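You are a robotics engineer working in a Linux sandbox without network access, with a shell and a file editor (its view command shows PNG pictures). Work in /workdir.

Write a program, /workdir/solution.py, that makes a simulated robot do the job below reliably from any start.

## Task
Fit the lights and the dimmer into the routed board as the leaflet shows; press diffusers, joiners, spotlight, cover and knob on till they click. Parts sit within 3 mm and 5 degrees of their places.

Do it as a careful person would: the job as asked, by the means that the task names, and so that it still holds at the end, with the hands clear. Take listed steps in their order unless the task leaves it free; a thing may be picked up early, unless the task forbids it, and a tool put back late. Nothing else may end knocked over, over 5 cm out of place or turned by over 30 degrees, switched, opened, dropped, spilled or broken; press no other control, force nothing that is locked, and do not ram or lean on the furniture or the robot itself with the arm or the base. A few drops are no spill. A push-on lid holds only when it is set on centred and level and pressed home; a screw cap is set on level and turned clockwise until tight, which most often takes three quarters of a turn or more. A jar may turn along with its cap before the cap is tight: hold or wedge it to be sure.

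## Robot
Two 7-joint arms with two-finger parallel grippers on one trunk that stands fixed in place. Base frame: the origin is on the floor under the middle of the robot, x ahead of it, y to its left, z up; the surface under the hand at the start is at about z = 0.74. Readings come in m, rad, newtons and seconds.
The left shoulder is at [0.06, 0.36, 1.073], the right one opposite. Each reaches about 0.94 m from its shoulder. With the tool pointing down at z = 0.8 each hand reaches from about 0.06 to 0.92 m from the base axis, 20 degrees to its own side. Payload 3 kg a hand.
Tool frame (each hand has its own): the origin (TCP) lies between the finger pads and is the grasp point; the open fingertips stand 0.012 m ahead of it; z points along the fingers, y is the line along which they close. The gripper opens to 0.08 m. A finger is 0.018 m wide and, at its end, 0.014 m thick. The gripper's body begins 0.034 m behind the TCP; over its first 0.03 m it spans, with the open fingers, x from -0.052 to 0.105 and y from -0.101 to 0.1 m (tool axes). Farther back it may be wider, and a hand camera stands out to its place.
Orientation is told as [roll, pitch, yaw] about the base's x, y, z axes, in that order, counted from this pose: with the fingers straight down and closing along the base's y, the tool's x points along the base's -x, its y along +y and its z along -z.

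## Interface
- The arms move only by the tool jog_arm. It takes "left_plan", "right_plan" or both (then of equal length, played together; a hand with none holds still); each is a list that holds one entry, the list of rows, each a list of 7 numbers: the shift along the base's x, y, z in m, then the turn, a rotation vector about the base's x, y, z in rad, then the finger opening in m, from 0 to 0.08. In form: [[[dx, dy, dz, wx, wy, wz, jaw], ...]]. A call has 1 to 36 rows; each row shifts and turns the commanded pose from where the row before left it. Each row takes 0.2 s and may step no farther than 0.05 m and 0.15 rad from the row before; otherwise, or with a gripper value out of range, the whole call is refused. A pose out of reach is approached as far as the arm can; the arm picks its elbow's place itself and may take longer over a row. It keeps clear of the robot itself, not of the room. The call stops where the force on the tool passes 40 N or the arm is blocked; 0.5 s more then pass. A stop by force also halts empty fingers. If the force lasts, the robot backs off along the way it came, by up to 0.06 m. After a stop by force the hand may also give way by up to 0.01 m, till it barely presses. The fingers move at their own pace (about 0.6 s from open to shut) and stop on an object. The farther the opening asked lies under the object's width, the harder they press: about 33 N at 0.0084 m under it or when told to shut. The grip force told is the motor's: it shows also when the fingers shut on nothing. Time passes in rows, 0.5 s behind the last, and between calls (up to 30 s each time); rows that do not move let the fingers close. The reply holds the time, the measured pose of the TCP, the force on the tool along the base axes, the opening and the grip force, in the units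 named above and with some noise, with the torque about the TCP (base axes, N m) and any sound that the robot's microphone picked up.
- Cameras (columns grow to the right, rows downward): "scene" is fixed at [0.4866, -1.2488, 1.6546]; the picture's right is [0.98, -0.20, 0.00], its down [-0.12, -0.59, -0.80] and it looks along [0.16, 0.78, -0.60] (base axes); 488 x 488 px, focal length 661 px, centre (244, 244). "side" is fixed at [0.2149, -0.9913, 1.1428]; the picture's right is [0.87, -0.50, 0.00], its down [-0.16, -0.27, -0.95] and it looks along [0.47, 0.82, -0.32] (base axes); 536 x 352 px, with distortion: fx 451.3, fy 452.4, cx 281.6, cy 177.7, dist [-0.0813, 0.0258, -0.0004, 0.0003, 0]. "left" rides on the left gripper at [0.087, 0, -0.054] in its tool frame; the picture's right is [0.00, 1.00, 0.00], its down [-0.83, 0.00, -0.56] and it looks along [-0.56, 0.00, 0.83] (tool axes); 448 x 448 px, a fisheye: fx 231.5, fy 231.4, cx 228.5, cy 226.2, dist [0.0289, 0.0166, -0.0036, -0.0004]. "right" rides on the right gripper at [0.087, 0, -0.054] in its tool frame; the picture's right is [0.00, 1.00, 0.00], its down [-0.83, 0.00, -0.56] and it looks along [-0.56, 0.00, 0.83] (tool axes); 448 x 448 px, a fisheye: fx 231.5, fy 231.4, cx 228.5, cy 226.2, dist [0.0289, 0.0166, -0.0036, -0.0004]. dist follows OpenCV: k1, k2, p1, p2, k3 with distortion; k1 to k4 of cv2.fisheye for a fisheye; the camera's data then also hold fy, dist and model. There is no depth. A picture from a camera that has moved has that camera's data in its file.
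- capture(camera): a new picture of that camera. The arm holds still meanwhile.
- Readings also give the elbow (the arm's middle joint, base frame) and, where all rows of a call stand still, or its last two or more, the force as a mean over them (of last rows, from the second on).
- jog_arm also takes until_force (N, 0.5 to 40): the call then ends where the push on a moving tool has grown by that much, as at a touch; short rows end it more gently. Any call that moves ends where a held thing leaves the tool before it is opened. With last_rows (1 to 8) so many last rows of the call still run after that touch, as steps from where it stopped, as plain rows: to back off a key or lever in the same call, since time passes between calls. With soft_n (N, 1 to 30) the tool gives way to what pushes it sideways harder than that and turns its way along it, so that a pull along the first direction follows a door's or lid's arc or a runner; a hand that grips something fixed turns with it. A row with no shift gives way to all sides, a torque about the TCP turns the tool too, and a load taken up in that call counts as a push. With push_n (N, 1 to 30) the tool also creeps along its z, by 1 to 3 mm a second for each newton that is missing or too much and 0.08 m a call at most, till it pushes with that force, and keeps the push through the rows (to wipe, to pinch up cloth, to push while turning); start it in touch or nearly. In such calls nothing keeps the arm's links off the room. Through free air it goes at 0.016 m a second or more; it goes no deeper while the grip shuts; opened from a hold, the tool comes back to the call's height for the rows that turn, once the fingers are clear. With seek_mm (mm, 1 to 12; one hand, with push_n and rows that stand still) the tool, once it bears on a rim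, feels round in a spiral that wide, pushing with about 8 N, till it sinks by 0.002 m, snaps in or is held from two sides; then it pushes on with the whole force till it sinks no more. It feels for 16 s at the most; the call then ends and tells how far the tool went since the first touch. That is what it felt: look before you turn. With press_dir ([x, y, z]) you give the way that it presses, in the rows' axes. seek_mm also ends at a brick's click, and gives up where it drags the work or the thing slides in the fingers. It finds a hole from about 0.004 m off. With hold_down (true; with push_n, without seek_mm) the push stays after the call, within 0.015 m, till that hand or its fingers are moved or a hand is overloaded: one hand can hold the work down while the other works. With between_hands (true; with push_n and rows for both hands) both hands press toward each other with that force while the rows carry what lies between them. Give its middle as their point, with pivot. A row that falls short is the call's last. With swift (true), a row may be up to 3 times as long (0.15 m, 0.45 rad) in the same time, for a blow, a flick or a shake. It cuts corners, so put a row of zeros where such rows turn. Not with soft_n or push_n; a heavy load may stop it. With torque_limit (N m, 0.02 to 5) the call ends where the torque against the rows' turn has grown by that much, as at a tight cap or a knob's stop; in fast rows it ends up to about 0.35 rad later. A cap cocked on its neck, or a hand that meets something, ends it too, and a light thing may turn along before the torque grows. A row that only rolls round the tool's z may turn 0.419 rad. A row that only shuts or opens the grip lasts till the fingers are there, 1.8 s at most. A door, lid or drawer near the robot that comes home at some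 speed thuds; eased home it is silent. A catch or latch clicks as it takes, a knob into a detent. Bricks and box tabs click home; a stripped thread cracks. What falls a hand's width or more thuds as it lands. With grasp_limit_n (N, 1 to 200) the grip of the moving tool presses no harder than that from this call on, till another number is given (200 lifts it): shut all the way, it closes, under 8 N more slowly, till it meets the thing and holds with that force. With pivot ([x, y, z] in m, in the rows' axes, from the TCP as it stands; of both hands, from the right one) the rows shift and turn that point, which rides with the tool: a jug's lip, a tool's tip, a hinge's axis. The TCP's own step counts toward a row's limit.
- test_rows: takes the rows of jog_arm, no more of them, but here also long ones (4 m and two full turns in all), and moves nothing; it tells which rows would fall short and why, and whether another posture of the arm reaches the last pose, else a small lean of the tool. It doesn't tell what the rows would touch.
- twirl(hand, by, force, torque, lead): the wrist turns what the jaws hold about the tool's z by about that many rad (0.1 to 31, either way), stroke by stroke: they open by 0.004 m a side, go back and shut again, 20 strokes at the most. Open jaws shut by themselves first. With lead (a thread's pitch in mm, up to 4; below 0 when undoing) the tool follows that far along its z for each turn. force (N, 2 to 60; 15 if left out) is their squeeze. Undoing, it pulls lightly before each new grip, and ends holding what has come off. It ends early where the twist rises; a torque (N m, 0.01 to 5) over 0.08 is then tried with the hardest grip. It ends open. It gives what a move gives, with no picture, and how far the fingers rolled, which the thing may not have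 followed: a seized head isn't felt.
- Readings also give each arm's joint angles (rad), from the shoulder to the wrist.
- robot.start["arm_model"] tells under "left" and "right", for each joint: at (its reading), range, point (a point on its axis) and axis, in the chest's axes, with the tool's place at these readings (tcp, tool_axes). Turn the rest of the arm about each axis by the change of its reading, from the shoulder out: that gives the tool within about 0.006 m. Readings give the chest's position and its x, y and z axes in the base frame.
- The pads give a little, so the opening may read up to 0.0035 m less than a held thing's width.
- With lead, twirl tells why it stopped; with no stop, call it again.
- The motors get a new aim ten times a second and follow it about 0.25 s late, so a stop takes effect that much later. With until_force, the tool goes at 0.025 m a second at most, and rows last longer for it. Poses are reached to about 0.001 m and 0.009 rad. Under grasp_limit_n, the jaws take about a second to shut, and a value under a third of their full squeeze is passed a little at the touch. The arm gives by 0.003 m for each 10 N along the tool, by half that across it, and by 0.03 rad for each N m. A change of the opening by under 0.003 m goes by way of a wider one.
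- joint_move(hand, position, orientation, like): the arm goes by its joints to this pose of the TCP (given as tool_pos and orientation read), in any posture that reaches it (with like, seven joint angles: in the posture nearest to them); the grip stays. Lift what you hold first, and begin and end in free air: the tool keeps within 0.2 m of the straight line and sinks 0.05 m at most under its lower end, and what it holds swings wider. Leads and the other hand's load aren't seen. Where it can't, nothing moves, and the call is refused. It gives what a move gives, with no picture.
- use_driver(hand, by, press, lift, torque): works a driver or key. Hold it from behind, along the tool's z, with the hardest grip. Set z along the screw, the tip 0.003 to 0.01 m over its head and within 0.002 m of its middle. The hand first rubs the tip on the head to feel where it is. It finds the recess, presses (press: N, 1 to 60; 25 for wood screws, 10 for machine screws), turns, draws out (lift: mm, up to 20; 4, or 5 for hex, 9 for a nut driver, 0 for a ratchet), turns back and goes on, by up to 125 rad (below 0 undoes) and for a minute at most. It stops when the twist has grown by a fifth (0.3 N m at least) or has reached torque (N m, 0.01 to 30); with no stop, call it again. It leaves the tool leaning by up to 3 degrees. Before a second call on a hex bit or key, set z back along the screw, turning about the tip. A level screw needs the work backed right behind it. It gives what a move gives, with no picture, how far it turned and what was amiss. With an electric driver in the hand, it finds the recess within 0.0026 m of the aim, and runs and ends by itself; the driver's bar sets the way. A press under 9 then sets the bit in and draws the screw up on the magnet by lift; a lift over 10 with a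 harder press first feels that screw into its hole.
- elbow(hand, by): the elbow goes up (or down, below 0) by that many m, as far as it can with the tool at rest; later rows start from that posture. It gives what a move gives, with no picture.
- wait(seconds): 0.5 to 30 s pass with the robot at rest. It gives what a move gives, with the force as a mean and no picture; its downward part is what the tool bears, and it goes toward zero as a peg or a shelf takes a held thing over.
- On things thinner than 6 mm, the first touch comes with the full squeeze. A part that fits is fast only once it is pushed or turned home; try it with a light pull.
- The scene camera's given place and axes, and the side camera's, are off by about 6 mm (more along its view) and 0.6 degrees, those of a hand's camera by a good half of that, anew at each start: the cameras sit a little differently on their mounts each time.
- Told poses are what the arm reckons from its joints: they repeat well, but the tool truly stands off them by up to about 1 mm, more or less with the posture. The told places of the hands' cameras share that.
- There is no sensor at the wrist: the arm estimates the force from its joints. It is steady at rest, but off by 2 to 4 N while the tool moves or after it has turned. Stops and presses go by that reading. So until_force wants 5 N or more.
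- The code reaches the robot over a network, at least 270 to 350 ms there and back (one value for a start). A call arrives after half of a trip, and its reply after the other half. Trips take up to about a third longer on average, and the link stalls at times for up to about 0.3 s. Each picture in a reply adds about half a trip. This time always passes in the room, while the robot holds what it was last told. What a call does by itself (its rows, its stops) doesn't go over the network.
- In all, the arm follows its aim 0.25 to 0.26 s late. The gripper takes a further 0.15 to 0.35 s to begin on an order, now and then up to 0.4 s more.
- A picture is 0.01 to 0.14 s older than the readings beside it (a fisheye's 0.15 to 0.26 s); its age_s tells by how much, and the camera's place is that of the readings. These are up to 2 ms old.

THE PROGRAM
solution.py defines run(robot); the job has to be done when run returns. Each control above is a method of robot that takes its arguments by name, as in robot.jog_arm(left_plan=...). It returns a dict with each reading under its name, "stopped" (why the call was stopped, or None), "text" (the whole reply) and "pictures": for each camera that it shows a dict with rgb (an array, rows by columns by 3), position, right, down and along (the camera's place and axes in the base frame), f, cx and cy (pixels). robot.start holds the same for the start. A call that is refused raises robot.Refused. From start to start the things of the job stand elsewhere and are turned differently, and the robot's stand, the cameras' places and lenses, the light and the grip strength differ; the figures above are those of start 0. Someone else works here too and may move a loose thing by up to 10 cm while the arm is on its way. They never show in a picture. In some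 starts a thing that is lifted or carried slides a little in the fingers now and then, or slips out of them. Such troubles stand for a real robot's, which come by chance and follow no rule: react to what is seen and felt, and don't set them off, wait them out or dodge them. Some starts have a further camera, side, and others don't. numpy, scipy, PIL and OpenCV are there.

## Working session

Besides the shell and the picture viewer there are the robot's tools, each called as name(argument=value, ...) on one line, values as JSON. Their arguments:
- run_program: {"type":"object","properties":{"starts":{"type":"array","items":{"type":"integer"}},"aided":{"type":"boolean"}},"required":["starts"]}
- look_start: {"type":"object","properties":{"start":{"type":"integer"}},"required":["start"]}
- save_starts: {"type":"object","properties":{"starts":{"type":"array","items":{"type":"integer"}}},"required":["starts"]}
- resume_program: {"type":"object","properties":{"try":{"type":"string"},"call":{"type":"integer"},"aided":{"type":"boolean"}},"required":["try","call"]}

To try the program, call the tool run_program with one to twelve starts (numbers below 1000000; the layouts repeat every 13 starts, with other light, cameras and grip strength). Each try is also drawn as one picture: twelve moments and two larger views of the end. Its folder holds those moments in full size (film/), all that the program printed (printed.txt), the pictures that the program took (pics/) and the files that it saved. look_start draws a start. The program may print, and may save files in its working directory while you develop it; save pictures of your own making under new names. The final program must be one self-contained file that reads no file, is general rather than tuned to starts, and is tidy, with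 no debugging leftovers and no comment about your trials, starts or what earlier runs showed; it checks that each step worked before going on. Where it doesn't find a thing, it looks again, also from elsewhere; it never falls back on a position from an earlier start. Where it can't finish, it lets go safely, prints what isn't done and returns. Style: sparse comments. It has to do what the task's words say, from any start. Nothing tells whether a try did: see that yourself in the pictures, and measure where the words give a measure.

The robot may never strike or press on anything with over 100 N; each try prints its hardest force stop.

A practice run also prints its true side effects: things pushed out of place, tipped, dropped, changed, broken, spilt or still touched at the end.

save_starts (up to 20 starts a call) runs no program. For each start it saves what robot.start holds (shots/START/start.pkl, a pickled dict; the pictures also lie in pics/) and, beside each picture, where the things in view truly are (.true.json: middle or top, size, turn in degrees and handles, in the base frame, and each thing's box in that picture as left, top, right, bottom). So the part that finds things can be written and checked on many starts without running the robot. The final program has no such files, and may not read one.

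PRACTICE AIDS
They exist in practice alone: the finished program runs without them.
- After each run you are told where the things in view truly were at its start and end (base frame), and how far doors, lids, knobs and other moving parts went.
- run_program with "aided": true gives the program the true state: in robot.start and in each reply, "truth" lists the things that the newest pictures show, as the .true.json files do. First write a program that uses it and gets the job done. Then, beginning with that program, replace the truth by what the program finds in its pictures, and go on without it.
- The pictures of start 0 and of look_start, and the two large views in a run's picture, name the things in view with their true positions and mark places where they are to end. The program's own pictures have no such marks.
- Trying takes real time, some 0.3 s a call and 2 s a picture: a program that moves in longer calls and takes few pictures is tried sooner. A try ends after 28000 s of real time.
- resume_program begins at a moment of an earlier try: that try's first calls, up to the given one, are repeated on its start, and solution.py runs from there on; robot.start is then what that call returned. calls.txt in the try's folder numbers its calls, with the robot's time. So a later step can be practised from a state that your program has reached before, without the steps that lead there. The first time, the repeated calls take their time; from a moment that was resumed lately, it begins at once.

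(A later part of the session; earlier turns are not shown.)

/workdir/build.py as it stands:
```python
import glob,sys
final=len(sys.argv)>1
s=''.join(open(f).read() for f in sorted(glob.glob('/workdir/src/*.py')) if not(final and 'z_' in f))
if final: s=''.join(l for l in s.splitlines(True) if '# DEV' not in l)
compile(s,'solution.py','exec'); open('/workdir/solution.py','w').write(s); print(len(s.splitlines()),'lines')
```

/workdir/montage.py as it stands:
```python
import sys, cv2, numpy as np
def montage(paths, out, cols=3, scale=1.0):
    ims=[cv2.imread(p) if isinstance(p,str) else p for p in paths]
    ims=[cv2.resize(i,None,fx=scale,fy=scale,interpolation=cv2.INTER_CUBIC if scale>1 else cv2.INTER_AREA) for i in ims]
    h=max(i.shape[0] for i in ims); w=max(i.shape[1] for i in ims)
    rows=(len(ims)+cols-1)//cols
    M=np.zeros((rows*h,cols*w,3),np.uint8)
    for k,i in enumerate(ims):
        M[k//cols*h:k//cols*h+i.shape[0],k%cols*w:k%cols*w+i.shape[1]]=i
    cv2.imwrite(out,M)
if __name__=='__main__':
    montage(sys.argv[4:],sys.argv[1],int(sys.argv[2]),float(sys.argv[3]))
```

```bash
cd /workdir && sed -n 1,320p src/f_job.py
```

```text
# ---------------------------------------------------------------- the job

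# x, distance to the arm's side of the board, z, heading (left arm) and lean
SURVEY = [(0.68, 0.33, 0.94, 180, 0), (0.73, 0.04, 0.92, 180, 0), (0.73, 0.06, 0.88, 90, 5),
          (0.72, 0.03, 0.90, 0, 20), (0.66, 0.28, 0.92, 0, 15), (0.80, 0.33, 0.92, 0, 25)]
OVERVIEW = Grid((0.45, -0.75), (1.1, 0.65), 0.002)
HOVER = 0.04


class Job:
    def __init__(self, robot):
        self.robot = robot
        self.arms = [Arm(robot, "left"), Arm(robot, "right")]
        self.scene = Scene([arm.reach for arm in self.arms])
        self.open = np.ones(OVERVIEW.size, np.float32)
        self.board_home = None

    # moving about

    def fly(self, arm, goal, jaw=None, part=None, hold=None):
        """Takes the hand, and the part that it holds, over everything to the goal."""
        load = apply(hold, part.shape.skin) if part else None
        terrain = self.scene.terrain([part])
        return arm.arrive(route(arm.reach, arm.aim, arm.joints[6], goal, terrain, max(arm.gap, jaw or 0), load), jaw)

    def park(self, arm):
        if not self.fly(arm, arm.parking):
            arm.unwind()
        arm.parked = True

    def travel(self, arm, goal, jaw=None, part=None, hold=None):
        """Flies to the goal with the other arm out of the way; if stopped, once more from higher up."""
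        for other in self.arms:
            if other is not arm and not other.parked:
                self.park(other)
        if self.fly(arm, goal, jaw, part, hold):
            return True
        arm.arrive([arm.raised(0.06)])
        if not part:
            self.park(arm)
            arm.unwind()
        return self.fly(arm, goal, jaw, part, hold)

    # looking

    def survey(self, views):
        """Finds the board, calibrates both hand cameras on it and maps the table."""
        scene, board = self.scene, find_board(views) if views else None
        for arm, y in zip(self.arms * 2, (0.02, -0.05, 0.2, -0.25)):
            if board is None:
                self.travel(arm, tool_at((0.72, y, 0.94), np.pi, 0))
                board = find_board([arm.look()])
        if board is None:
            return False
        views = []
        for arm in self.arms:
            own = []
            for x, aside, z, heading, lean in SURVEY:
                self.travel(arm, tool_at((x, board[1, 3] + aside * arm.side, z), heading * DEG * arm.side, lean * DEG))
                own.append(arm.look())
            board = calibrate(arm.mount, own, board)
            if board is None:
                return False
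            views += own
        scene.board = levelled(board, TABLE)
        self.map_table(views)
        return True

    def map_table(self, views):
        scene, board = self.scene, self.scene.board
        maps, cells = colour_maps(views, OVERVIEW, board), OVERVIEW.index(MAP.points())
        red = cv2.morphologyEx((maps["red"] > 0.5).astype(np.uint8), cv2.MORPH_OPEN, disc(0.012, OVERVIEW))
        rig = np.maximum.accumulate(red[:, ::-1], 1)[:, ::-1] * (OVERVIEW.points()[..., 1] < board[1, 3] - 0.3)
        scene.fixed[cv2.dilate(rig.astype(np.uint8), disc(0.008, OVERVIEW))[cells] > 0] = TABLE + 0.13
        leaflet = find_leaflet(maps, OVERVIEW, board)
        scene.add_leaflet(flat(board[0, 3] + 0.16, board[1, 3], TABLE) if leaflet is None else leaflet)
        table = table_top(maps, OVERVIEW, board)
        scene.table = table[cells]
        self.open = cv2.dilate(table.astype(np.uint8), disc(0.02, OVERVIEW))
        self.open *= (scene.fixed < TABLE + 0.001)[MAP.index(OVERVIEW.points())]
        maps["open"] *= self.open * ~OVERVIEW.footprint(apply(board, BOARD.hull), 0.004)
        find_parts(scene.parts, views, maps, OVERVIEW, board)

    def confirm(self, part, view):
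        """Refines a loose part's place, or forgets it if the view shows that it isn't there."""
        views = [view.without(self.scene.bodies([part]))]
        fit = fit_shape(part.shape, part.pose, views, standing(part.shape, 3), np.eye(4))
        quality = min(fit.support * likeness(part, fit.pose, views), 1.2 * fit.ends)
        log_fit("confirm", part, fit, quality)  # DEV
        if fit.seen > 0.6 and quality < (0.3 if part.shape.round else 0.42) * 0.7 ** part.doubts:
            part.doubts += 1
            part.forget()
        elif fit.seen > 0.6 or quality > 0.55:
            spin = rotvec(fit.pose[:3, :3] @ part.pose[:3, :3].T)[2]
            part.pose = frame(np.r_[fit.pose[:2, 3], part.pose[2, 3]], turn(spin * UP) @ part.pose[:3, :3])

    def confirm_around(self, body, view, without=()):
        """Confirms the loose parts near a body that the view shows from above; False if one of them is gone."""
        near = [part for part in self.scene.known(without) if not part.seated and distance(part.hull, body) < 0.1
                and unit(view.camera[:3, 3] - part.centre)[2] > 0.55]
        for part in near:
            self.confirm(part, view)
        return all(part.pose is not None for part in near)

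    def undisturbed(self, body, move):
        """Whether the parts round the place that a move is to fill are still where they were."""
        there = apply(move.end @ inv(move.start), body)
        return self.confirm_around(there, self.look_at(there.mean(0), 0.26, arms=[self.arms[move.arm]]), [move.part])

    def vantage(self, point, away, side, arms):
        """The easiest arm and tool pose from which a hand camera sees the point from about that side."""
        heading, lean, angle = corners(np.arange(0, 360, 15), np.arange(-20, 41, 10), (19, 32, 45)).T * DEG
        tools = tool_at(point, heading, lean)
        sight = tools[:, :3, 2] * np.cos(angle)[:, None] - tools[:, :3, 0] * np.sin(angle)[:, None]
        tools[:, :3, 3] -= sight * away + tools[:, :3, :3] @ arms[0].mount.told[:3, 3]
        blocked = sink(tools, np.r_[BODY, finger_points(0.08)], self.scene.terrain().wide) > -0.012
        costs = [3 * arm.reach.strain(tools) ** 4 + 20 * sight @ unit(side) + 100 * blocked + 0.5 * arm.parked
                 + 0.1 * abs(arm.reach.posture(tools)[2] - arm.joints[6]) + 2 * (angle - 19 * DEG) for arm in arms]
        arm, best = np.unravel_index(np.argmin(costs), np.shape(costs))
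        return arms[arm], tools[best]

    def look_at(self, point, away=0.22, side=UP, arms=None):
        arm, tool = self.vantage(point, away, side, arms or self.arms)
        self.travel(arm, tool, 0.08)
        return arm.look()

    def masked(self, part, views):
        """The views with the known parts blanked that could be taken for this one, unless it may lie on them."""
        alike = [other for other in self.scene.known() if {*other.colours} & {*part.colours}]
        if part.base in alike and part.base.seated and likeness(part.base, part.base.pose, views) < 0.8:
            alike.remove(part.base)
        return [view.without([other.hull for other in alike]) for view in views]

    def identify(self, part, place, views):
        """The lost part, this one or one like it, that the views show at a place, and its fit."""
        scene, views = self.scene, self.masked(part, views)
        lost = [other for other in scene.parts if other.pose is None]
        ground = scene.terrain(lost).height[MAP.footprint(apply(place, part.shape.hull), 0.005)]
        heights, counts = np.unique(ground.round(3), return_counts=True)
        seat = (scene.board @ part.seat)[:3, 3]
        levels = [*heights[np.argsort(-counts)[:3]]] + [seat[2]] * int(norm(seat[:2] - place[:2, 3]) < 0.02)
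        fits = {other: lying(other.shape, place, views, levels) for other in lost
                if other is part or other.colours == part.colours and other.shape is not part.shape}
        found = max(fits, key=lambda other: fits[other].evidence)
        log_lying(found, fits[found], place, views, levels)  # DEV
        return found if fits[found].evidence > 0 and right_hue(found, fits[found].pose, views) else None, fits[found]

    def inspect(self, part, place, arm):
        """Looks at a place from all sides, and gives a pose to the lost part that lies there."""
        views = [self.look_at(apply(place, [0.4 * part.shape.length * part.shape.slim * x, 0, 0]), 0.15,
                              place[:3, :3] @ [x, y, 1.4], [arm]) for x, y in ((0, 1), (1, 0), (0, -1), (-1, 0))]
        found, fit = self.identify(part, place, views)
        if found and fit.support > 0.4:
            found.pose = fit.pose

    def leads(self, part, view, untried):
        """The places in a view where the lost part may lie, the likeliest first."""
        board, leads = self.scene.board, []
        maps = colour_maps(self.masked(part, [view]), OVERVIEW, board)
        maps["open"] *= untried * (maps["seen"] > 0.1)
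        for _, x, y, yaw in blobs(part, maps, OVERVIEW):
            found, fit = self.identify(part, flat(x, y, rest_height(board, (x, y, 0)) + 0.01, yaw), [view])
            if found:
                place = flat(*apply(fit.pose, found.shape.middle), yaw_of(fit.pose) if part.shape.slim else yaw)
                leads.append((fit.evidence * fit.support, place))
        return [place for _, place in sorted(leads, key=lambda lead: -lead[0])]

    def search(self, part):
        """Looks for a part, first where it was last, then all over the table."""
        scene = self.scene
        untried = self.open * scene.table[MAP.index(OVERVIEW.points())]
        points = corners((0.64, 0.82), scene.board[1, 3] + np.array([-0.42, -0.26, 0, 0.22, 0.36]), (TABLE,))
        last = points[8 if part.shape.slim else 1] if part.last is None else part.last
        for point in [last, *sorted(points + RANDOM.normal(0, 0.015, points.shape), key=lambda point: norm(point - last))]:
            view = self.look_at(np.r_[point[:2], TABLE], side=RANDOM.normal(UP, 0.15 * part.searches))
            self.confirm_around(grown(point[None], 0.03), view)
            for place in self.leads(part, view, untried)[:2]:
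                self.inspect(part, place, next(arm for arm in self.arms if arm.mount is view.mount))
                if part.pose is not None:
                    return
                untried[OVERVIEW.footprint(apply(place, part.shape.hull))] = 0
        part.searches += 1

    def find_lost(self):
        if any(part.pose is None and not part.searches for part in self.scene.parts):
            self.check_board()
        for _, part in itertools.product(range(SEARCHES + 1), self.scene.parts):
            if part.pose is None and part.searches < SEARCHES:
                self.search(part)

    def board_in(self, view):
        """The board as this view shows it, with the small errors of the arm's reckoning in it."""
        scene = self.scene
        for doubt, search in ((1.5, (6,)), (6, (24, 10, 4))):
            fit = fit_shape(BOARD, scene.board, [view.without(scene.bodies())],
                            (doubt, doubt, 0.6, 0.25, 0.25, 0.4 * doubt), search=search)
            log_fit("board", None, fit, fit.support)  # DEV
            if fit.support > 0.55:
                scene.move_board(levelled(fit.pose, TABLE))
                return fit.pose
        return None

    def follow_board(self, view):
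        """Finds the board again, also if it has been shifted far."""
        scene, before = self.scene, self.scene.board
        if self.board_in(view) is not None:
            return True
        for guess in guess_board([view]):
            scene.move_board(guess)
            if norm(guess[:2, 3] - before[:2, 3]) < 0.15 and self.board_in(view) is not None:
                return True
            scene.move_board(before)
        return False

    def check_board(self):
        return any(self.follow_board(self.look_at(self.scene.board[:3, 3], away, (0, aside, 1)))
                   for away, aside in ((0.26, 0), (0.3, 0.3), (0.3, -0.3)))

    # picking up and putting down

    def approach(self, arm, move):
        """Goes over the part and has a close look; gives the move's start pose for where the part truly is."""
        part, before = move.part, move.part.pose
        if not self.travel(arm, shifted(move.start, UP * HOVER), move.width + 0.02):
            return None
        view = arm.look()
        self.confirm_around(part.hull, view, [part])
        self.confirm(part, view)
        if part.pose is None or norm(part.pose[:3, 3] - before[:3, 3]) > 0.008:
            return None
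        return part.pose @ inv(before) @ move.start

    def pick(self, arm, move):
        """Grips the part and gives its pose in the tool frame."""
        part, tool = move.part, self.approach(arm, move)
        room = -1 if tool is None else self.scene.terrain([part]).room(tool[None], move.width)[0]
        if room < ROOMS[1]:
            return None
        opening = min(move.width + 2 * max(room - 0.0015, 0.0015), 0.08)
        hold, doubt = inv(tool) @ part.pose, 1 if upright(part.pose) else 3
        part.forget()
        if arm.follow([shifted(tool, UP * 0.025), tool], opening, speed=0.025, until_force=10) and arm.close_on(move.width):
            part.pushed = False
            return self.as_gripped(arm, part, inv(arm.tool) @ tool @ hold, doubt)
        self.release(arm, opening)
        return None

    def as_gripped(self, arm, part, hold, doubt):
        """Measures a fresh hold, starting from the pose into which the pads have pushed the part."""
        view, hold = arm.look(), between_pads(part.shape, hold)
        spread = (doubt, 0.8, 0.4 * doubt, 0.4 * doubt, 0.6 * doubt ** 2, 0.5)
        fit = fit_shape(part.shape, view.tool @ hold, [view.without(self.scene.bodies([part]))], spread,
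                        flat(0, 0, 0, heading_of(view.tool)), search=(6 * doubt, 4))
        log_fit("gripped", part, fit, fit.support)  # DEV
        return inv(view.tool) @ fit.pose if fit.support > 0.4 else hold

    def in_hand(self, part, hold, view):
        """The part's pose in the tool frame, if it is seen; between flat pads it can only slide and pitch."""
        axes, pose = flat(0, 0, 0, heading_of(view.tool)), view.tool @ hold
        same = fit_shape(part.shape, pose, [view], (0.6, 0.15, 0.4, 0.1, 0.5, 0.15), axes, (3,))
        slid = fit_shape(part.shape, pose, [view], (4, 0.3, 4, 0.1, 6, 0.2), axes, (20, 8, 4))
        log_hand(part, view, hold, same, slid)  # DEV
        fit = slid if slid.support - same.support + 0.15 * (slid.ends - same.ends) > 0.05 else same
        return inv(view.tool) @ fit.pose if fit.support > 0.42 else None

    def release(self, arm, gap):
        eased = arm.raised(-0.0003)
        arm.follow([eased] if eased[2, 3] > arm.aim[2, 3] + 0.001 else [], speed=0.04)
        arm.follow([arm.aim, shifted(arm.aim, UP * 0.015), shifted(arm.aim, UP * HOVER)], gap, speed=0.08)

    def set_down(self, arm, part, hold, place, gap):
        """Carries the part to a free place and lowers it till it touches; True if it was seen to be upright."""
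        if not self.travel(arm, shifted(place @ inv(hold), UP * 0.012), None, part, hold):
            place = levelled(arm.tool @ hold, rest_height(self.scene.board, arm.tool[:3, 3]))
        seen = self.in_hand(part, hold, arm.look())
        hold = hold if seen is None else seen
        tool = shifted(arm.tool, UP * (rest_height(self.scene.board, place[:3, 3]) + 0.0005
                                       - apply(arm.tool @ hold, part.shape.hull)[:, 2].min()))
        arm.follow([shifted(tool, UP * 0.006), tool], speed=0.025, until_force=8)
        pose = arm.tool @ hold
        part.pose = levelled(pose, rest_height(self.scene.board, pose[:3, 3]))
        self.release(arm, gap)
        return seen is not None and tilt_of(pose) < 8 * DEG

    def stand_up(self, arm, part, hold):
        """Puts a held part down upright; the other hand takes it over where one hand can't turn it that far."""
        rest = stance(part.shape, arm.tool, hold, arm.held)
        if rest is None:
            arm, hold = self.hand_over(arm, part, hold)
            rest = stance(part.shape, arm.tool, hold, arm.held)
        if rest is None:
            rest = part.shape.resting((waiting_pose(arm.tool) @ hold)[:3, :3])
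        place, gap = self.scene.resting_place(part, arm.reach, rest, hold, arm.held, arm.tool[:3, 3])
        self.set_down(arm, part, hold, place, gap)
        part.forget()

    def hand_over(self, giver, part, hold):
        """Gives the arm that holds the part afterwards, and its hold."""
        cost, take = best_take(part, hold, giver.held)
        if not np.isfinite(cost):
            return giver, hold
        taker, between = self.arms[giver.side > 0], hold @ take
        tools = meeting(self.scene.reaches, between if giver.side > 0 else inv(between))
        given, taken = tools[::giver.side]
        opening, width = part.shape.width + 0.008, giver.held
        ready = self.travel(giver, waiting_pose(given), None, part, hold) and giver.arrive([backed(given, 0.16), given])
        if ready:
            taken = giver.tool @ between
            ready = (self.fly(taker, waiting_pose(taken), opening) and taker.arrive([backed(taken, 0.16), backed(taken, 0.04)]))
            log_meeting(giver, taker, part, hold)  # DEV
            ready = ready and taker.arrive([taken], speed=0.025, until_force=10) and taker.close_on(part.shape.width)
        keeper, other = (taker, giver) if ready else (giver, taker)
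        if not other.parked:
            other.open(width + 0.008 if ready else opening)
            other.arrive([backed(other.tool, 0.04)], speed=0.05)
            self.withdraw(other, 0.12)
            self.park(other)
        self.withdraw(keeper, 0.04)
```

```bash
cd /workdir && sed -n 320,610p src/f_job.py; cat src/z_dev.py
```

```text
        self.withdraw(keeper, 0.04)
        return keeper, self.as_gripped(taker, part, inv(take), 2) if ready else hold

    def withdraw(self, arm, by):
        tool = backed(arm.tool, by)
        arm.arrive([tool, frame(tool[:3, 3], waiting_pose(tool)[:3, :3])])

    # fitting

    def line_up(self, arm, part, hold):
        """Brings the held part just over its seat; gives the hold and the tool pose at which it is home."""
        for _ in range(4):
            view = arm.look()
            seen = self.in_hand(part, hold, view)
            hold = hold if seen is None else seen
            board = self.board_in(view.without([apply(view.tool @ hold, solid.hull) for solid in part.shape.solids]))
            if seen is None or board is None:
                return hold, None
            home = aligned(part.shape, hold, arm.tool, board @ part.seat)
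            if sink(shifted(home, UP * part.let_go), finger_points(arm.gap), self.scene.terrain([part]).height) > 0.001:
                return hold, None
            if arm.near(shifted(home, UP * (arm.tool - home)[2, 3]), 0.004, 2 * DEG):
                break
            arm.nudge(shifted(home, UP * (part.depth + 0.012)))
        for height in (0.008, 0.005, 0.002):
            if not arm.nudge(shifted(home, UP * (part.depth + height)), until_force=10):
                return hold, None
            log_step("over", arm, home, arm.force[2])  # DEV
        return hold, home

    def sink_to(self, arm, part, goal, slack):
        """Bears down lightly toward the goal, and feels round if the tool stays above it."""
        free = arm.force[2]  # DEV
        arm.nudge(goal, speed=0.015, rest=2)
        for radius in (0.0012, 0.0022, None):
            log_step("sink %s" % radius, arm, goal, free)  # DEV
            if arm.tool[2, 3] - goal[2, 3] < slack or arm.clicked:
                return True
            if radius:
                arm.wiggle(radius, 0.3 * radius / part.shape.length * (not part.shape.round))
        return False

    def press(self, arm, home, free):
        """Presses harder step by step until it clicks."""
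        for below in np.arange(0.002, 0.022, 0.003):
            if arm.clicked or arm.force[2] - free > 22 or not arm.follow([shifted(home, -UP * below)], speed=0.02, rest=2):
                break
            log_step("press", arm, home, free)  # DEV

    def insert(self, arm, part, hold, move):
        arrived = self.travel(arm, shifted(move.end, UP * (part.depth - part.let_go + 0.012)), None, part, hold)
        for _ in range(2 * arrived):
            hold, home = self.line_up(arm, part, hold)
            if home is None:
                break
            free, arm.sounds = arm.force[2], ""
            if self.sink_to(arm, part, shifted(home, UP * (part.depth - 0.004)), 0.001):
                if part.clicks:
                    self.press(arm, home, free)
                else:
                    arm.follow([shifted(home, UP * part.let_go)], speed=0.015)
                self.release(arm, move.opening)
                return self.settle(arm, part)
            arm.follow([arm.raised(0.012)], speed=0.04)
        for _ in range(3):
            arm.arrive([arm.raised(HOVER)])
            if self.follow_board(arm.look().without([apply(arm.tool @ hold, part.shape.hull)])):
                break
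        self.stand_up(arm, part, hold)
        self.check_seat(part)

    def settle(self, arm, part):
        """Makes sure of a part that has been let go at its seat."""
        part.pose = self.scene.board @ part.seat
        part.seated = arm.clicked or self.touch(arm, part)
        if not part.seated:
            part.forget()
            self.check_seat(part)
        elif not part.clicks:
            self.measure_seat(part, arm.look())

    def check_seat(self, part):
        """After a miss: where the part is, and whether the one that it goes on is still in its place."""
        self.find_lost()
        if part.base and part.base.seated:
            fit = self.measure_seat(part.base, self.look_at(part.base.centre, 0.17))
            if fit.seen > 0.6 and fit.support < 0.3:
                part.base.forget()

    def touch(self, arm, part):
        """Feels with shut fingertips whether the part is down in its seat, and helps it home."""
        part.pushed = True
        heading, lean = heading_of(arm.tool), np.arccos(-arm.tool[2, 2].clip(-1, 1))
        tool = fingertips_on(apply(part.pose, UP * part.shape.hull[:, 2].max()), heading, lean)
        down = arm.follow([shifted(tool, UP * 0.025), shifted(tool, UP * 0.012)], 0, speed=0.025, rest=1, until_force=10)
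        free = arm.force[2]
        if down:
            down = self.sink_to(arm, part, shifted(tool, -UP * 0.003), 0.0047) and arm.tool[2, 3] > tool[2, 3] - 0.0018
        if part.clicks and arm.tool[2, 3] - tool[2, 3] < 0.007:
            self.press(arm, tool, free)
            down = arm.clicked or abs(arm.tool[2, 3] - tool[2, 3]) < 0.001
        arm.follow([arm.raised(0.015), arm.raised(HOVER)], speed=0.06)
        arm.open(0.06)
        return down

    def measure_seat(self, base, view):
        """Moves the seats of the parts that go on a fitted one to where it lies in its pocket."""
        board = self.board_in(view)
        if board is None:
            return Fit(base.pose)
        fit = fit_shape(base.shape, board @ base.seat, [view.without(self.scene.bodies([base]))],
                        (0.6, 0.6, 0.3, 0.1, 0.1, 0.6), search=(5,))
        log_seat(base, fit, board)  # DEV
        for part in self.scene.parts:
            if part.base is base and fit.support > 0.5:
                part.seat = levelled(inv(board) @ fit.pose, part.seat[2, 3])
        return fit

    def push(self, arm, move):
        arm.sounds = ""
        if self.travel(arm, shifted(move.start, UP * HOVER), 0.06) and self.follow_board(arm.look()):
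            self.settle(arm, move.part)

    def drag(self, arm, move):
        part, tool = move.part, self.approach(arm, move)
        if tool is None:
            return
        arm.follow([shifted(tool, UP * 0.008)], move.end_gap, rest=4)
        free, shift = arm.force[2], (move.end - move.start)[:3, 3]
        for below in np.arange(0.003, 0.016, 0.002):
            arm.follow([shifted(tool, -UP * below)], speed=0.02, rest=2)
            log_step("drag", arm, tool, free)  # DEV
            if arm.force[2] - free > 6:
                break
        start = arm.tool
        arm.follow([shifted(arm.aim, shift)], speed=0.025, rest=2)
        log_step("dragged", arm, shifted(tool, shift), free)  # DEV
        part.pose = shifted(part.pose, (arm.tool - start)[:3, 3] * [1, 1, 0])
        part.forget()
        arm.follow([arm.raised(HOVER)], speed=0.06)

    def carry(self, arm, move):
        part, start = move.part, move.part.pose
        if move.kind == "set down" and not self.undisturbed(part.hull, move):
            return
        try:
            hold = self.pick(arm, move)
            if hold is None:
                return
            if move.kind == "fit":
                self.insert(arm, part, hold, move)
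            elif move.kind == "stand up":
                self.stand_up(arm, part, hold)
            elif self.set_down(arm, part, hold, move.end @ inv(move.start) @ start, move.opening):
                self.confirm(part, arm.look())
            else:
                part.forget()
        except Slipped as slip:
            arm = slip.args[0]
            log_lost(arm, part)  # DEV
            part.last, part.pose = arm.tool[:3, 3], None
            for each in self.arms:
                if each.tool[2, 2] > -0.7:
                    self.withdraw(each, 0.12)
            arm.arrive([arm.raised(HOVER)])

    # the board

    def pull(self, arm, move):
        scene, before = self.scene, self.scene.board
        if not (self.undisturbed(apply(before, BOARD.hull), move)
                and self.travel(arm, shifted(move.start, UP * HOVER), move.width + 0.006)):
            return
        if not (self.follow_board(arm.look()) or self.check_board()) or scene.board_off(before) > 0.008:
            return
        tool = scene.board @ inv(before) @ move.start
        if arm.near(shifted(tool, UP * HOVER), 0.01, 5 * DEG) and arm.follow([shifted(tool, UP * 0.02), tool],
                                                                             speed=0.025, until_force=10):
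            arm.open(0)
            print("rim gap", arm.gap, move.width)  # DEV
            if abs(arm.gap - move.width) < 0.008:
                start = arm.tool
                self.board_home = scene.board if self.board_home is None else self.board_home
                arm.follow([move.end], speed=0.05, rest=1)
                log_step("pulled", arm, move.end, 0)  # DEV
                scene.move_board(levelled(arm.tool @ inv(start) @ scene.board, TABLE))
        self.release(arm, move.width + 0.005)
        if not self.follow_board(arm.look()):
            self.check_board()

    def bring_board(self):
        """Gets the board to where all its places are within reach."""
        scene = self.scene
        goal = scene.work_place()
        print("board", scene.board[:2, 3], "to", goal[:2, 3])  # DEV
        for _ in range(16):
            if abs(goal[1, 3] - scene.board[1, 3]) > 0.015 or abs(wrap(yaw_of(goal) - yaw_of(scene.board))) > 5 * DEG:
                goal = scene.work_place()
            if scene.board_off(goal) < 0.01 or not self.perform(scene.toward(goal)):
                return

    def push_board(self, goal):
        """Pushes the board away with both fingertips on its near edge."""
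        scene = self.scene
        yaw = wrap(yaw_of(scene.board), np.pi / 2)
        ahead, shift = flat(0, 0, 0, yaw)[:3, 0], goal[:3, 3] - scene.board[:3, 3]
        edge = ((apply(scene.board, BOARD.hull) - scene.board[:3, 3]) @ ahead).min()
        tool = tool_at(scene.board[:3, 3] + ahead * (edge - 0.011) + UP * 0.02, yaw + np.pi, 0)
        arm = min(self.arms, key=lambda arm: arm.reach.strain(shifted(tool, shift)) + 0.01 * arm.parked)
        behind = shifted(tool, -ahead * 0.008)
        if self.travel(arm, shifted(behind, UP * HOVER), 0.08) and arm.follow([behind], speed=0.025, until_force=10):
            start = arm.tool
            arm.follow([tool, shifted(tool, shift)], speed=0.04, until_force=20)
            log_step("pushed", arm, shifted(tool, shift), 0)  # DEV
            scene.move_board(shifted(scene.board, (arm.tool - start)[:3, 3] * [1, 1, 0] - ahead * 0.01))
            arm.follow([shifted(arm.aim, -ahead * 0.008)])
        arm.follow([arm.raised(HOVER + 0.02)])

    def return_board(self):
        scene, home = self.scene, self.board_home
        for _ in range(3):
            if home is None or not self.check_board() or home[0, 3] - scene.board[0, 3] < 0.015 or scene.in_the_way(home):
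                return
            self.push_board(home)

    # the whole job

    def perform(self, move):
        """False if there is no such move."""
        if move.possible:
            log_move(self, move)  # DEV
            if move.part:
                move.part.moves += 1
            action = {"drag": self.drag, "push": self.push, "pull": self.pull}.get(move.kind, self.carry)
            action(self.arms[move.arm], move)
            self.find_lost()
        return move.possible

    def fit(self, part):
        """Works on a part till it is seated. Where no move is left, it looks at the part and the board once more."""
        stuck = False
        for _ in range(24):
            if part.base and not part.base.seated and part.base.moves < 24:
                self.fit(part.base)
            if part.seated or part.pose is None or part.base and not part.base.seated:
                return
            if not self.perform(self.scene.next_move(part)):
                if stuck:
                    return
                stuck = True
                part.forget()
                self.find_lost()
                self.bring_board()

    def work(self):
        pictures = self.robot.start["pictures"]
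        if self.survey([View(pictures[arm.name], arm.mount, arm.tool, arm.gap) for arm in self.arms]) or self.survey([]):
            log_survey(self)  # DEV
            self.find_lost()
            self.bring_board()
            for part in self.scene.parts:
                self.fit(part)
            self.return_board()

    def leave(self):
        """Puts down what is still held, clears the hands and tells what isn't done."""
        for arm in self.arms:
            with contextlib.suppress(Slipped, self.robot.Refused):
                if arm.held:
                    arm.follow([arm.raised(TABLE + 0.012 - arm.tool[2, 3])], until_force=8)
                    self.release(arm, arm.held + 0.012)
                self.park(arm)
        undone = [part.name for part in self.scene.parts if not part.seated]
        print("not fitted: " + ", ".join(undone) if undone else "all parts fitted")


def run(robot):
    job = Job(robot)
    try:
        job.work()
    except Exception as error:
        print("stopped:", repr(error))
    job.leave()


import pickle, sys, traceback
np.set_printoptions(suppress=True, precision=2, linewidth=200)
LOG = dict(views=[], hand=[], t=0, truth=None, lost=[])
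OUT = []
_print = print
def print(*a, end="\n"): OUT.append(" ".join(map(str, a)) + end)
def P(*a): print("%6.1f" % LOG["t"], *a)
def log_reply(arm, reply):
    LOG["t"] = reply["time"]
    extra = [l[:160] for l in reply["text"].split("\n") if l and not l.startswith(("left", "right", "time", "chest", "stops so far"))]
    if reply["stopped"] or extra: P("   [%s] %s %s" % (arm.name, (reply["stopped"] or "")[:90], extra), arm.tool[:3, 3].round(3).tolist(), "F", arm.force)
def log_view(arm, view, reply):
    pic = dict(reply["pictures"][arm.name]); pic["rgb"] = cv2.imencode(".png", np.asarray(pic["rgb"], np.uint8))[1]
    LOG["truth"] = reply.get("truth")
    view.index = len(LOG["views"])
    LOG["views"].append(dict(pic=pic, tool=arm.tool, hand=arm.name, gap=arm.gap, told=arm.mount.told, true=arm.mount.true, truth=LOG["truth"], t=LOG["t"]))
def vs_truth(name, pose, shape=None):
    ts = [t for t in LOG["truth"] or [] if t["name"].endswith(name)]
    if not ts: return ""
    c = pose[:3, 3] if shape is None else apply(pose, shape.hull).mean(0) * 0 + apply(pose, UP * shape.hull[:, 2].max() / 2)
    t = min(ts, key=lambda t: norm(c[:2] - t["centre"][:2]))
    return "truth d %s tilt %s/%.0f" % (((c - t["centre"]) * 1e3).round(1), t["tilt"], tilt_of(pose) / DEG)
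def log_fit(tag, part, fit, q):
    name = part.name if part else "board"
    if tag == "confirm" and q > 0.6 and part.moves == 0: return
    P("  v%d %s %s q %.2f seen %.2f at %s yaw %.1f" % (len(LOG["views"]) - 1, tag, name, q, fit.seen, fit.pose[:3, 3].round(4).tolist(), yaw_of(fit.pose) / DEG), vs_truth(name, fit.pose, part.shape if part else BOARD))
def rel(a, b, axes):
    R = axes[:3, :3]
    return np.r_[(b[:3, 3] - a[:3, 3]) @ R * 1e3, rotvec(b[:3, :3] @ a[:3, :3].T) @ R / DEG].round(1)
def log_hand(part, view, hold, same, slid):
    axes = flat(0, 0, 0, heading_of(view.tool)); p = view.tool @ hold
    LOG["hand"].append((view.index, part.name, hold))
    P("  v%d hand same %.2f %s slid %.2f %s" % (view.index, same.support, rel(p, same.pose, axes), slid.support, rel(p, slid.pose, axes)), vs_truth(part.name, p, part.shape))
def log_step(tag, arm, aim, free):
    P("   ", tag, "off", rel(aim, arm.tool, flat(0, 0, 0, heading_of(aim))), "Fz %.1f" % (arm.force[2] - free), arm.force, "gap %.4f" % arm.gap)
def log_seat(part, fit, board):
    P("  seat", part.name, "q %.2f" % fit.support, rel(board @ part.seat, fit.pose, board @ part.seat), vs_truth(part.name, fit.pose, part.shape))
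def log_move(job, m):
    f = lambda t: "-" if t is None else "(%.3f %.3f h%.0f)" % (t[0, 3], t[1, 3], heading_of(t) / DEG); r = job.arms[m.arm].reach
    P("== %s %s %s c%.1f lean %.0f %s>%s strain %.2f %.2f" % (m.kind, m.part.name if m.part else "board", "LR"[m.arm], m.cost, np.arccos(-m.start[2, 2]) / DEG, f(m.start), f(m.end), r.strain(m.start), 0 if m.end is None else r.strain(m.end)))
def log_survey(job):
    print(); P("survey", [p.name for p in job.scene.parts if p.pose is None])
def log_lost(arm, part):
    P("LOST", part.name, "at", arm.tool[:3, 3].round(3).tolist(), "sabotage" if SAB.pop("done", 0) else "real")
    if LOG["truth"] is not None:
        arm.look(); P("   lies", [(t["centre"], t["tilt"]) for t in LOG["truth"] if t["name"].endswith(part.name)])
def log_lying(part, fit, place, views, levels):
    if len(views) == 1: return P("     blob", part.name, place[:2, 3].round(3).tolist(), "sup %.2f ev %.0f" % (fit.support, fit.evidence), fit.evidence > 0 and right_hue(part, fit.pose, views))
    LOG["lost"].append(dict(name=part.name, pose=fit.pose, place=place, views=[v.index for v in views], levels=levels, masks=[cv2.imencode(".png", v.open)[1] for v in views]))
    P("  v%d lying %s sup %.2f ev %.0f at %s levels %s" % (views[0].index, part.name, fit.support, fit.evidence, apply(fit.pose, part.shape.middle).round(3).tolist(), np.array(levels, float).round(3).tolist()), vs_truth(part.name, fit.pose, part.shape))
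def log_meeting(giver, taker, part, hold):
    P("meeting", giver.name, giver.joints, taker.joints)
    if SAB.get("pictures"):
        LOG["hand"].append((taker.look().index, part.name, inv(taker.tool) @ giver.tool @ hold))
SAB = {}
def sabotage(arm, rows, speed):
    if arm.held > 0 and speed > 0.1 and len(rows) > 6 and arm.tool[2, 2] < -0.7 and SAB.get("left", 0) > 0 and SAB["rng"].random() < SAB["chance"]:
        k = int(SAB["rng"].integers(2, min(len(rows), 33) - 2)); SAB["left"] -= 1; SAB["done"] = 1
        return rows[:k] + [r[:6] + [min(0.08, arm.held + 0.012)] for r in rows[k:k + 3]] + [[0.0] * 7] * 4
    return rows
def run(robot):
    job = Job(robot)
    try:
        if SAB: SAB["rng"] = np.random.default_rng(int(robot.start["left_tool_pos"][0] * 1e5 + robot.start["pictures"]["left"]["rgb"].sum()) + SAB.get("seed", 0))
        (EXPERIMENT or Job.work)(job); job.leave()
    except Exception:
        print(traceback.format_exc()); _print(traceback.format_exc()[-900:])
    finally:
        LOG["scene"] = [(p.name, p.pose, p.seated) for p in job.scene.parts], job.scene.board
        pickle.dump(LOG, open("log.pkl", "wb")); open("log.txt", "w").write("".join(OUT))
        _print("".join(l for l in "".join(OUT).splitlines(True) if any(k in l for k in ("LOST", "lies", "fitted", "fell short")))[-700:])
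EXPERIMENT = None
```

```bash
cd /workdir && python build.py && tail -3 solution.py && cat t13.py && cat lib.py | head -70
```

```text
2194 lines
        found, fit = job.identify(part, place, views)
        part.pose = fit.pose
EXPERIMENT = topple
from t12 import *
bad=n=0
for r,d,vs,p,t,V in cases(sys.argv[2:]):
    if t is None: continue
    t0=time.time(); place=d['place']
    if 'bodies' in d:
        vs=[v.without(d['bodies']) for v in vs]
        f=lying(p.shape,place,[V[d['views'][0]-1].without(d['bodies'])],d['levels'])
        if norm(apply(f.pose,p.shape.middle)[:2]-place[:2,3])<0.04: place=frame(np.r_[apply(f.pose,p.shape.middle)[:2],place[2,3]],flat(0,0,0,yaw_of(f.pose) if p.shape.slim else yaw_of(place))[:3,:3])
    else:
        for v,m in zip(vs,d['masks']): v.masks={3:cv2.imdecode(m,0)}
    f=lying(p.shape,place,vs,d['levels'])
    c=apply(f.pose,UP*p.shape.hull[:,2].max()/2)
    e=(c-t['centre'])*1e3
    b=norm(e)>3 or abs(t['tilt']-tilt_of(f.pose)/DEG)>5; bad+=b; n+=1
    if b or f.support<.5 or int(sys.argv[1]): print(r,d['views'][0],p.name,'%s/%.0f'%(t['tilt'],tilt_of(f.pose)/DEG),e.round(1),'sup %.2f ev %.0f'%(f.support,f.evidence),'%.1fs'%(time.time()-t0),'BAD' if b else '')
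print(bad,'bad of',n)
import glob,pickle,time
exec(''.join(open(f).read() for f in sorted(glob.glob('/workdir/src/*.py'))))
print=_print
np.set_printoptions(suppress=True,precision=2,linewidth=200)
from montage import montage
NOM=frame([0.087,0,-0.054],np.array([[0,1,0],[-0.8267,0,-0.5627],[-0.5627,0,0.8267]]).T); NOM[:3,:3]=turn(rotvec(NOM[:3,:3]))
def tpose(t): return flat(t['centre'][0],t['centre'][1],t['foot_top_z'][0],t['yaw']*DEG)
def alltruth(S):
    T={}
    for c in S:
        for t in c['truth'] or []: T.setdefault((t['name'],round(t['centre'][0],2),round(t['centre'][1],2)) if 'joiner' in t['name'] else t['name'],t)
    return list(T.values())
def shape_of(n):
    for k,l in LENGTHS.items():
        if n==k+' light bar': return light_bar(l)
        if n==k+' diffuser': return diffuser(l)
    return {'round joiner':JOINER,'round spotlight':SPOTLIGHT,'dimmer module':MODULE,'dimmer cover':COVER,'dimmer knob':KNOB,'routed board':BOARD}.get(n)
def overlay(v,shape,pose,k=3,size=None,bodies=()):
    rows=shape.edges(apply(inv(pose),v.camera[:3,3])); p=v.project(apply(pose,rows[:,:3])); m=v.without(bodies).open
    im=v.rgb[:,:,::-1].copy(); im[m==0]*=0.8
    im=cv2.resize(im.astype(np.uint8),None,fx=k,fy=k,interpolation=cv2.INTER_CUBIC)
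    for q in p: cv2.circle(im,tuple(((q+.5)*k-.5).round().astype(int).tolist()),1,(0,0,255),-1)
    if size:
        c=((v.project(apply(pose,shape.middle))+.5)*k).clip(0,448*k)
        im=cv2.getRectSubPix(im,(size,size),(float(c[0]),float(c[1])))
    return im
def survey(s):
    S=pickle.load(open(glob.glob(f'/workdir/runs/00[89]_start{s}/shots.pkl')[0],'rb'))
    M={h:Mount(NOM) for h in('left','right')}
    V={h:[View(c,M[h],frame(c['tool'],c['R']),c['gap']) for c in S if c['hand']==h] for h in M}
    return S,M,V,alltruth(S)
def loadrun(r):
    L=pickle.load(open(glob.glob(f'/workdir/runs/{r}*/log.pkl')[0],'rb')); V=[]
    for d in L['views']:
        pic=dict(d['pic']); pic['rgb']=cv2.imdecode(pic['rgb'],1)
        m=Mount(d['told']); m.true=d['true']; m.slack=3
        v=View(pic,m,d['tool'] if 'tool' in d else camera_frame(pic)@inv(m.told),d['gap']); v.truth=d['truth']; v.hand=d['hand']; v.t=d['t']; V.append(v)
    return L,V
def truth(v,name,near=None):
    ts=[t for t in v.truth if t['name'].endswith(name)]
    return min(ts,key=lambda t:0 if near is None else norm(np.array(t['centre'][:2])-near[:2]))
PARTS={p.name:p for p in make_parts()}
```

run_program(starts=[56,57,58,59], aided=true)

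```text
start 56: the program ran to its end; ended at 851 s after 338 calls; force stops 0; side effects: none; picture: runs/022_start56/film.png
truly, at the start (base frame, m): routed board middle [0.739, -0.082, 0.752], turned -179.0 degrees; long light bar middle [0.673, 0.077, 0.748], turned 3.0 degrees; medium light bar middle [0.603, 0.216, 0.748], turned -94.0 degrees; short light bar middle [0.824, 0.295, 0.748], turned -158.0 degrees; dimmer module middle [0.818, -0.338, 0.759], turned -117.0 degrees; long diffuser middle [0.748, 0.189, 0.748], turned 33.0 degrees; medium diffuser middle [0.674, 0.321, 0.748], turned 96.0 degrees; short diffuser middle [0.932, 0.285, 0.748], turned 125.0 degrees; round joiner middle [0.783, -0.471, 0.751], turned -17.0 degrees; round joiner middle [0.629, -0.236, 0.751], turned 104.0 degrees; round joiner middle [0.745, -0.332, 0.751], turned -46.0 degrees; round spotlight middle [0.654, -0.312, 0.751], turned 151.0 degrees; dimmer cover middle [0.694, -0.465, 0.747], turned -116.0 degrees; dimmer knob middle [0.625, -0.389, 0.749], turned -74.0 degrees
truly, at the end (base frame, m): routed board middle [0.739, -0.082, 0.752], turned -179.0 degrees; long light bar middle [0.705, 0.119, 0.749], turned 174.0 degrees; medium light bar middle [0.892, 0.283, 0.748], turned 61.0 degrees; short light bar middle [0.845, 0.316, 0.748], turned 3.0 degrees; dimmer module middle [0.818, -0.338, 0.759], turned -117.0 degrees; long diffuser middle [0.701, 0.202, 0.748], turned -172.0 degrees; medium diffuser middle [0.696, 0.321, 0.748], turned -29.0 degrees; short diffuser middle [0.99, 0.241, 0.748], turned 109.0 degrees; round joiner middle [0.783, -0.471, 0.751], turned -17.0 degrees; round joiner middle [0.629, -0.236, 0.751],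 turned 104.0 degrees; round joiner middle [0.745, -0.332, 0.751], turned -46.0 degrees; round spotlight middle [0.654, -0.312, 0.751], turned 151.0 degrees; dimmer cover middle [0.694, -0.465, 0.747], turned -116.0 degrees; dimmer knob middle [0.625, -0.389, 0.749], turned -74.0 degrees; black plug middle [0.658, -0.645, 0.747], turned 90.0 degrees; yellow plug middle [0.704, -0.655, 0.747], turned 90.0 degrees
not fitted: long light bar, medium light bar, short light bar, long diffuser, medium diffuser, short diffuser, joiner, joiner, joiner, spotlight, dimmer module, dimmer cover, dimmer knob

start 57: the program ran to its end; ended at 1364 s after 487 calls; force stops 3, the hardest at 40 N; side effects: lp bar short on the floor; picture: runs/022_start57/film.png
truly, at the start (base frame, m): routed board middle [0.776, -0.038, 0.752], turned -90.0 degrees; long light bar middle [0.878, 0.338, 0.748], turned 160.0 degrees; medium light bar middle [0.823, 0.165, 0.748], turned 5.0 degrees; short light bar middle [0.716, 0.373, 0.748], turned 65.0 degrees; dimmer module middle [0.764, -0.286, 0.759], turned -176.0 degrees; long diffuser middle [0.769, 0.206, 0.748], turned 2.0 degrees; medium diffuser middle [0.904, 0.221, 0.748], turned 91.0 degrees; short diffuser middle [0.651, 0.264, 0.748], turned 17.0 degrees; round joiner middle [0.626, -0.19, 0.751], turned -91.0 degrees; round joiner middle [0.6, -0.082, 0.751], turned -166.0 degrees; round joiner middle [0.678, -0.45, 0.751], turned 146.0 degrees; round spotlight middle [0.86, -0.265, 0.751], turned -137.0 degrees; dimmer cover middle [0.684, -0.348, 0.747], turned -5.0 degrees; dimmer knob middle [0.854, -0.455, 0.749], turned -126.0 degrees
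truly, at the end (base frame, m): routed board middle [0.776, -0.038, 0.752], turned -90.0 degrees; long light bar middle [0.693, 0.188, 0.749], turned 23.0 degrees; medium light bar middle [0.648, 0.259, 0.748], turned -3.0 degrees; short light bar middle [0.681, 0.603, 0.008], turned 69.0 degrees; dimmer module middle [0.764, -0.286, 0.759], turned -176.0 degrees; long diffuser middle [0.704, 0.38, 0.75], turned -6.0 degrees; medium diffuser middle [0.904, 0.221, 0.748], turned 91.0 degrees; short diffuser middle [0.725, 0.32, 0.749], turned -170.0 degrees; round joiner middle [0.626, -0.19, 0.751], turned -91.0 degrees; round joiner middle [0.6, -0.082, 0.751], turned -166.0 degrees; round joiner middle [0.678, -0.45, 0.751], turned 146.0 degrees; round spotlight middle [0.86, -0.265, 0.751], turned -137.0 degrees; dimmer cover middle [0.684, -0.348, 0.747], turned -5.0 degrees; dimmer knob middle [0.854, -0.455, 0.749], turned -126.0 degrees; black plug middle [0.658, -0.645, 0.747], turned 90.0 degrees; yellow plug middle [0.704, -0.655, 0.747], turned 90.0 degrees
truly, parts that move: chair seat turns from 0 (shut) to 110 (open) degrees: -0 at the start, -0 to -0 on the way, -0 at the end
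5   0.    0.    0. ] [-0.389, 1.398, 0.019, 1.593, 0.021, -0.017, -3.238]
fell short left [ 104.5  122.6 -506.5   13.7    1.9 -161.4] [-0.389, 1.382, 0.017, 1.613, 0.017, -0.023, -3.231]
fell short left [-125.1  260.  -291.7    2.6   -7.9   12.4] [-0.372, 1.351, -0.005, 1.646, 0.047, 0.0, -3.17]
fell short left [-226.3  414.2 -287.7   25.4    6.2 -160.3] [-0.377, 1.332, -0.003, 1.67, 0.042, -0.003, -3.17]
fell short left [  0.7   0.  -19.7  -0.2  -0.5   0.1] [-0.382, 1.21, 0.0, 1.787, 0.024, -0.007, -3.156]
not fitted: long light bar, medium light bar, short light bar, long diffuser, medium diffuser, short diffuser, joiner, joiner, joiner, spotlight, dimmer module, dimmer cover, dimmer knob

start 58: the program ran to its end; ended at 618 s after 231 calls; force stops 0; side effects: none; picture: runs/022_start58/film.png
truly, at the start (base frame, m): routed board middle [0.76, -0.05, 0.752], turned -90.0 degrees; long light bar middle [0.933, 0.251, 0.748], turned -90.0 degrees; medium light bar middle [0.672, 0.329, 0.748], turned 7.0 degrees; short light bar middle [0.732, 0.173, 0.748], turned -148.0 degrees; dimmer module middle [0.596, 0.038, 0.759], turned 103.0 degrees; long diffuser middle [0.735, 0.225, 0.748], turned 0.0 degrees; medium diffuser middle [0.788, 0.345, 0.748], turned 139.0 degrees; short diffuser middle [0.861, 0.175, 0.748], turned 16.0 degrees; round joiner middle [0.738, -0.518, 0.751], turned -34.0 degrees; round joiner middle [0.933, -0.388, 0.751], turned 23.0 degrees; round joiner middle [0.722, -0.286, 0.751], turned -55.0 degrees; round spotlight middle [0.65, -0.467, 0.751], turned -85.0 degrees; dimmer cover middle [0.759, -0.419, 0.747], turned -167.0 degrees; dimmer knob middle [0.779, -0.353, 0.749], turned -17.0 degrees
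truly, at the end (base frame, m): 
not fitted: long light bar, medium light bar, short light bar, long diffuser, medium diffuser, short diffuser, joiner, joiner, joiner, spotlight, dimmer module, dimmer cover, dimmer knob

start 59: the program ran to its end; ended at 1143 s after 465 calls; force stops 0; side effects: none; picture: runs/022_start59/film.png
truly, at the start (base frame, m): routed board middle [0.778, -0.037, 0.752], turned -88.0 degrees; long light bar middle [0.721, 0.19, 0.748], turned -4.0 degrees; medium light bar middle [0.911, 0.297, 0.748], turned 34.0 degrees; short light bar middle [0.637, 0.308, 0.748], turned 107.0 degrees; dimmer module middle [0.769, -0.405, 0.759], turned 135.0 degrees; long diffuser middle [0.62, 0.014, 0.748], turned 90.0 degrees; medium diffuser middle [0.791, 0.258, 0.748], turned -173.0 degrees; short diffuser middle [0.781, 0.336, 0.748], turned 11.0 degrees; round joiner middle [0.659, -0.439, 0.751], turned -180.0 degrees; round joiner middle [0.62, -0.149, 0.751], turned -7.0 degrees; round joiner middle [0.615, -0.317, 0.751], turned -98.0 degrees; round spotlight middle [0.844, -0.31, 0.751], turned -136.0 degrees; dimmer cover middle [0.719, -0.326, 0.747], turned 104.0 degrees; dimmer knob middle [0.85, -0.432, 0.749], turned -94.0 degrees
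truly, at the end (base frame, m): routed board middle [0.778, -0.037, 0.752], turned -88.0 degrees; long light bar middle [0.703, 0.159, 0.749], turned -173.0 degrees; medium light bar middle [0.701, 0.338, 0.748], turned -4.0 degrees; short light bar middle [0.82, 0.304, 0.748], turned 107.0 degrees; dimmer module middle [0.769, -0.405, 0.759], turned 135.0 degrees; long diffuser middle [0.72, -0.258, 0.748], turned 21.0 degrees; medium diffuser middle [0.923, 0.237, 0.75], turned 33.0 degrees; short diffuser middle [0.699, 0.248, 0.748], turned -174.0 degrees; round joiner middle [0.659, -0.439, 0.751], turned -180.0 degrees; round joiner middle [0.62, -0.149, 0.751], turned -7.0 degrees; round joiner middle [0.615, -0.317, 0.751], turned -98.0 degrees; round spotlight middle [0.844, -0.31, 0.751], turned -136.0 degrees; dimmer cover middle [0.719, -0.326, 0.747], turned 104.0 degrees; dimmer knob middle [0.85, -0.432, 0.749], turned -94.0 degrees; black plug middle [0.658, -0.645, 0.747], turned 90.0 degrees; yellow plug middle [0.704, -0.655, 0.747], turned 90.0 degrees
hort right [-19.9 -20.5   1.7  -0.4   0.2  -3.5] [0.546, 1.433, 0.314, 0.501, -0.325, 0.892, -3.164]
fell short left [-17.9   4.7  -0.7   0.1  -0.1  -0.1] [0.41, 1.541, 0.956, 0.511, -1.028, 0.965, -3.086]
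fell short left [-11.1  12.1   2.4   0.3   0.1   1.9] [0.485, 1.45, 0.555, 0.527, -0.593, 0.901, -3.121]
fell short left [-10.5  12.    2.7   0.2   0.2   1.9] [0.503, 1.473, 0.55, 0.475, -0.579, 0.918, -3.136]
fell short left [-9.4 13.6  2.6  0.2  0.4  1.8] [0.567, 1.45, 0.3, 0.468, -0.293, 0.904, -3.197]
not fitted: long light bar, medium light bar, short light bar, long diffuser, medium diffuser, short diffuser, joiner, joiner, joiner, spotlight, dimmer module, dimmer cover, dimmer knob
```

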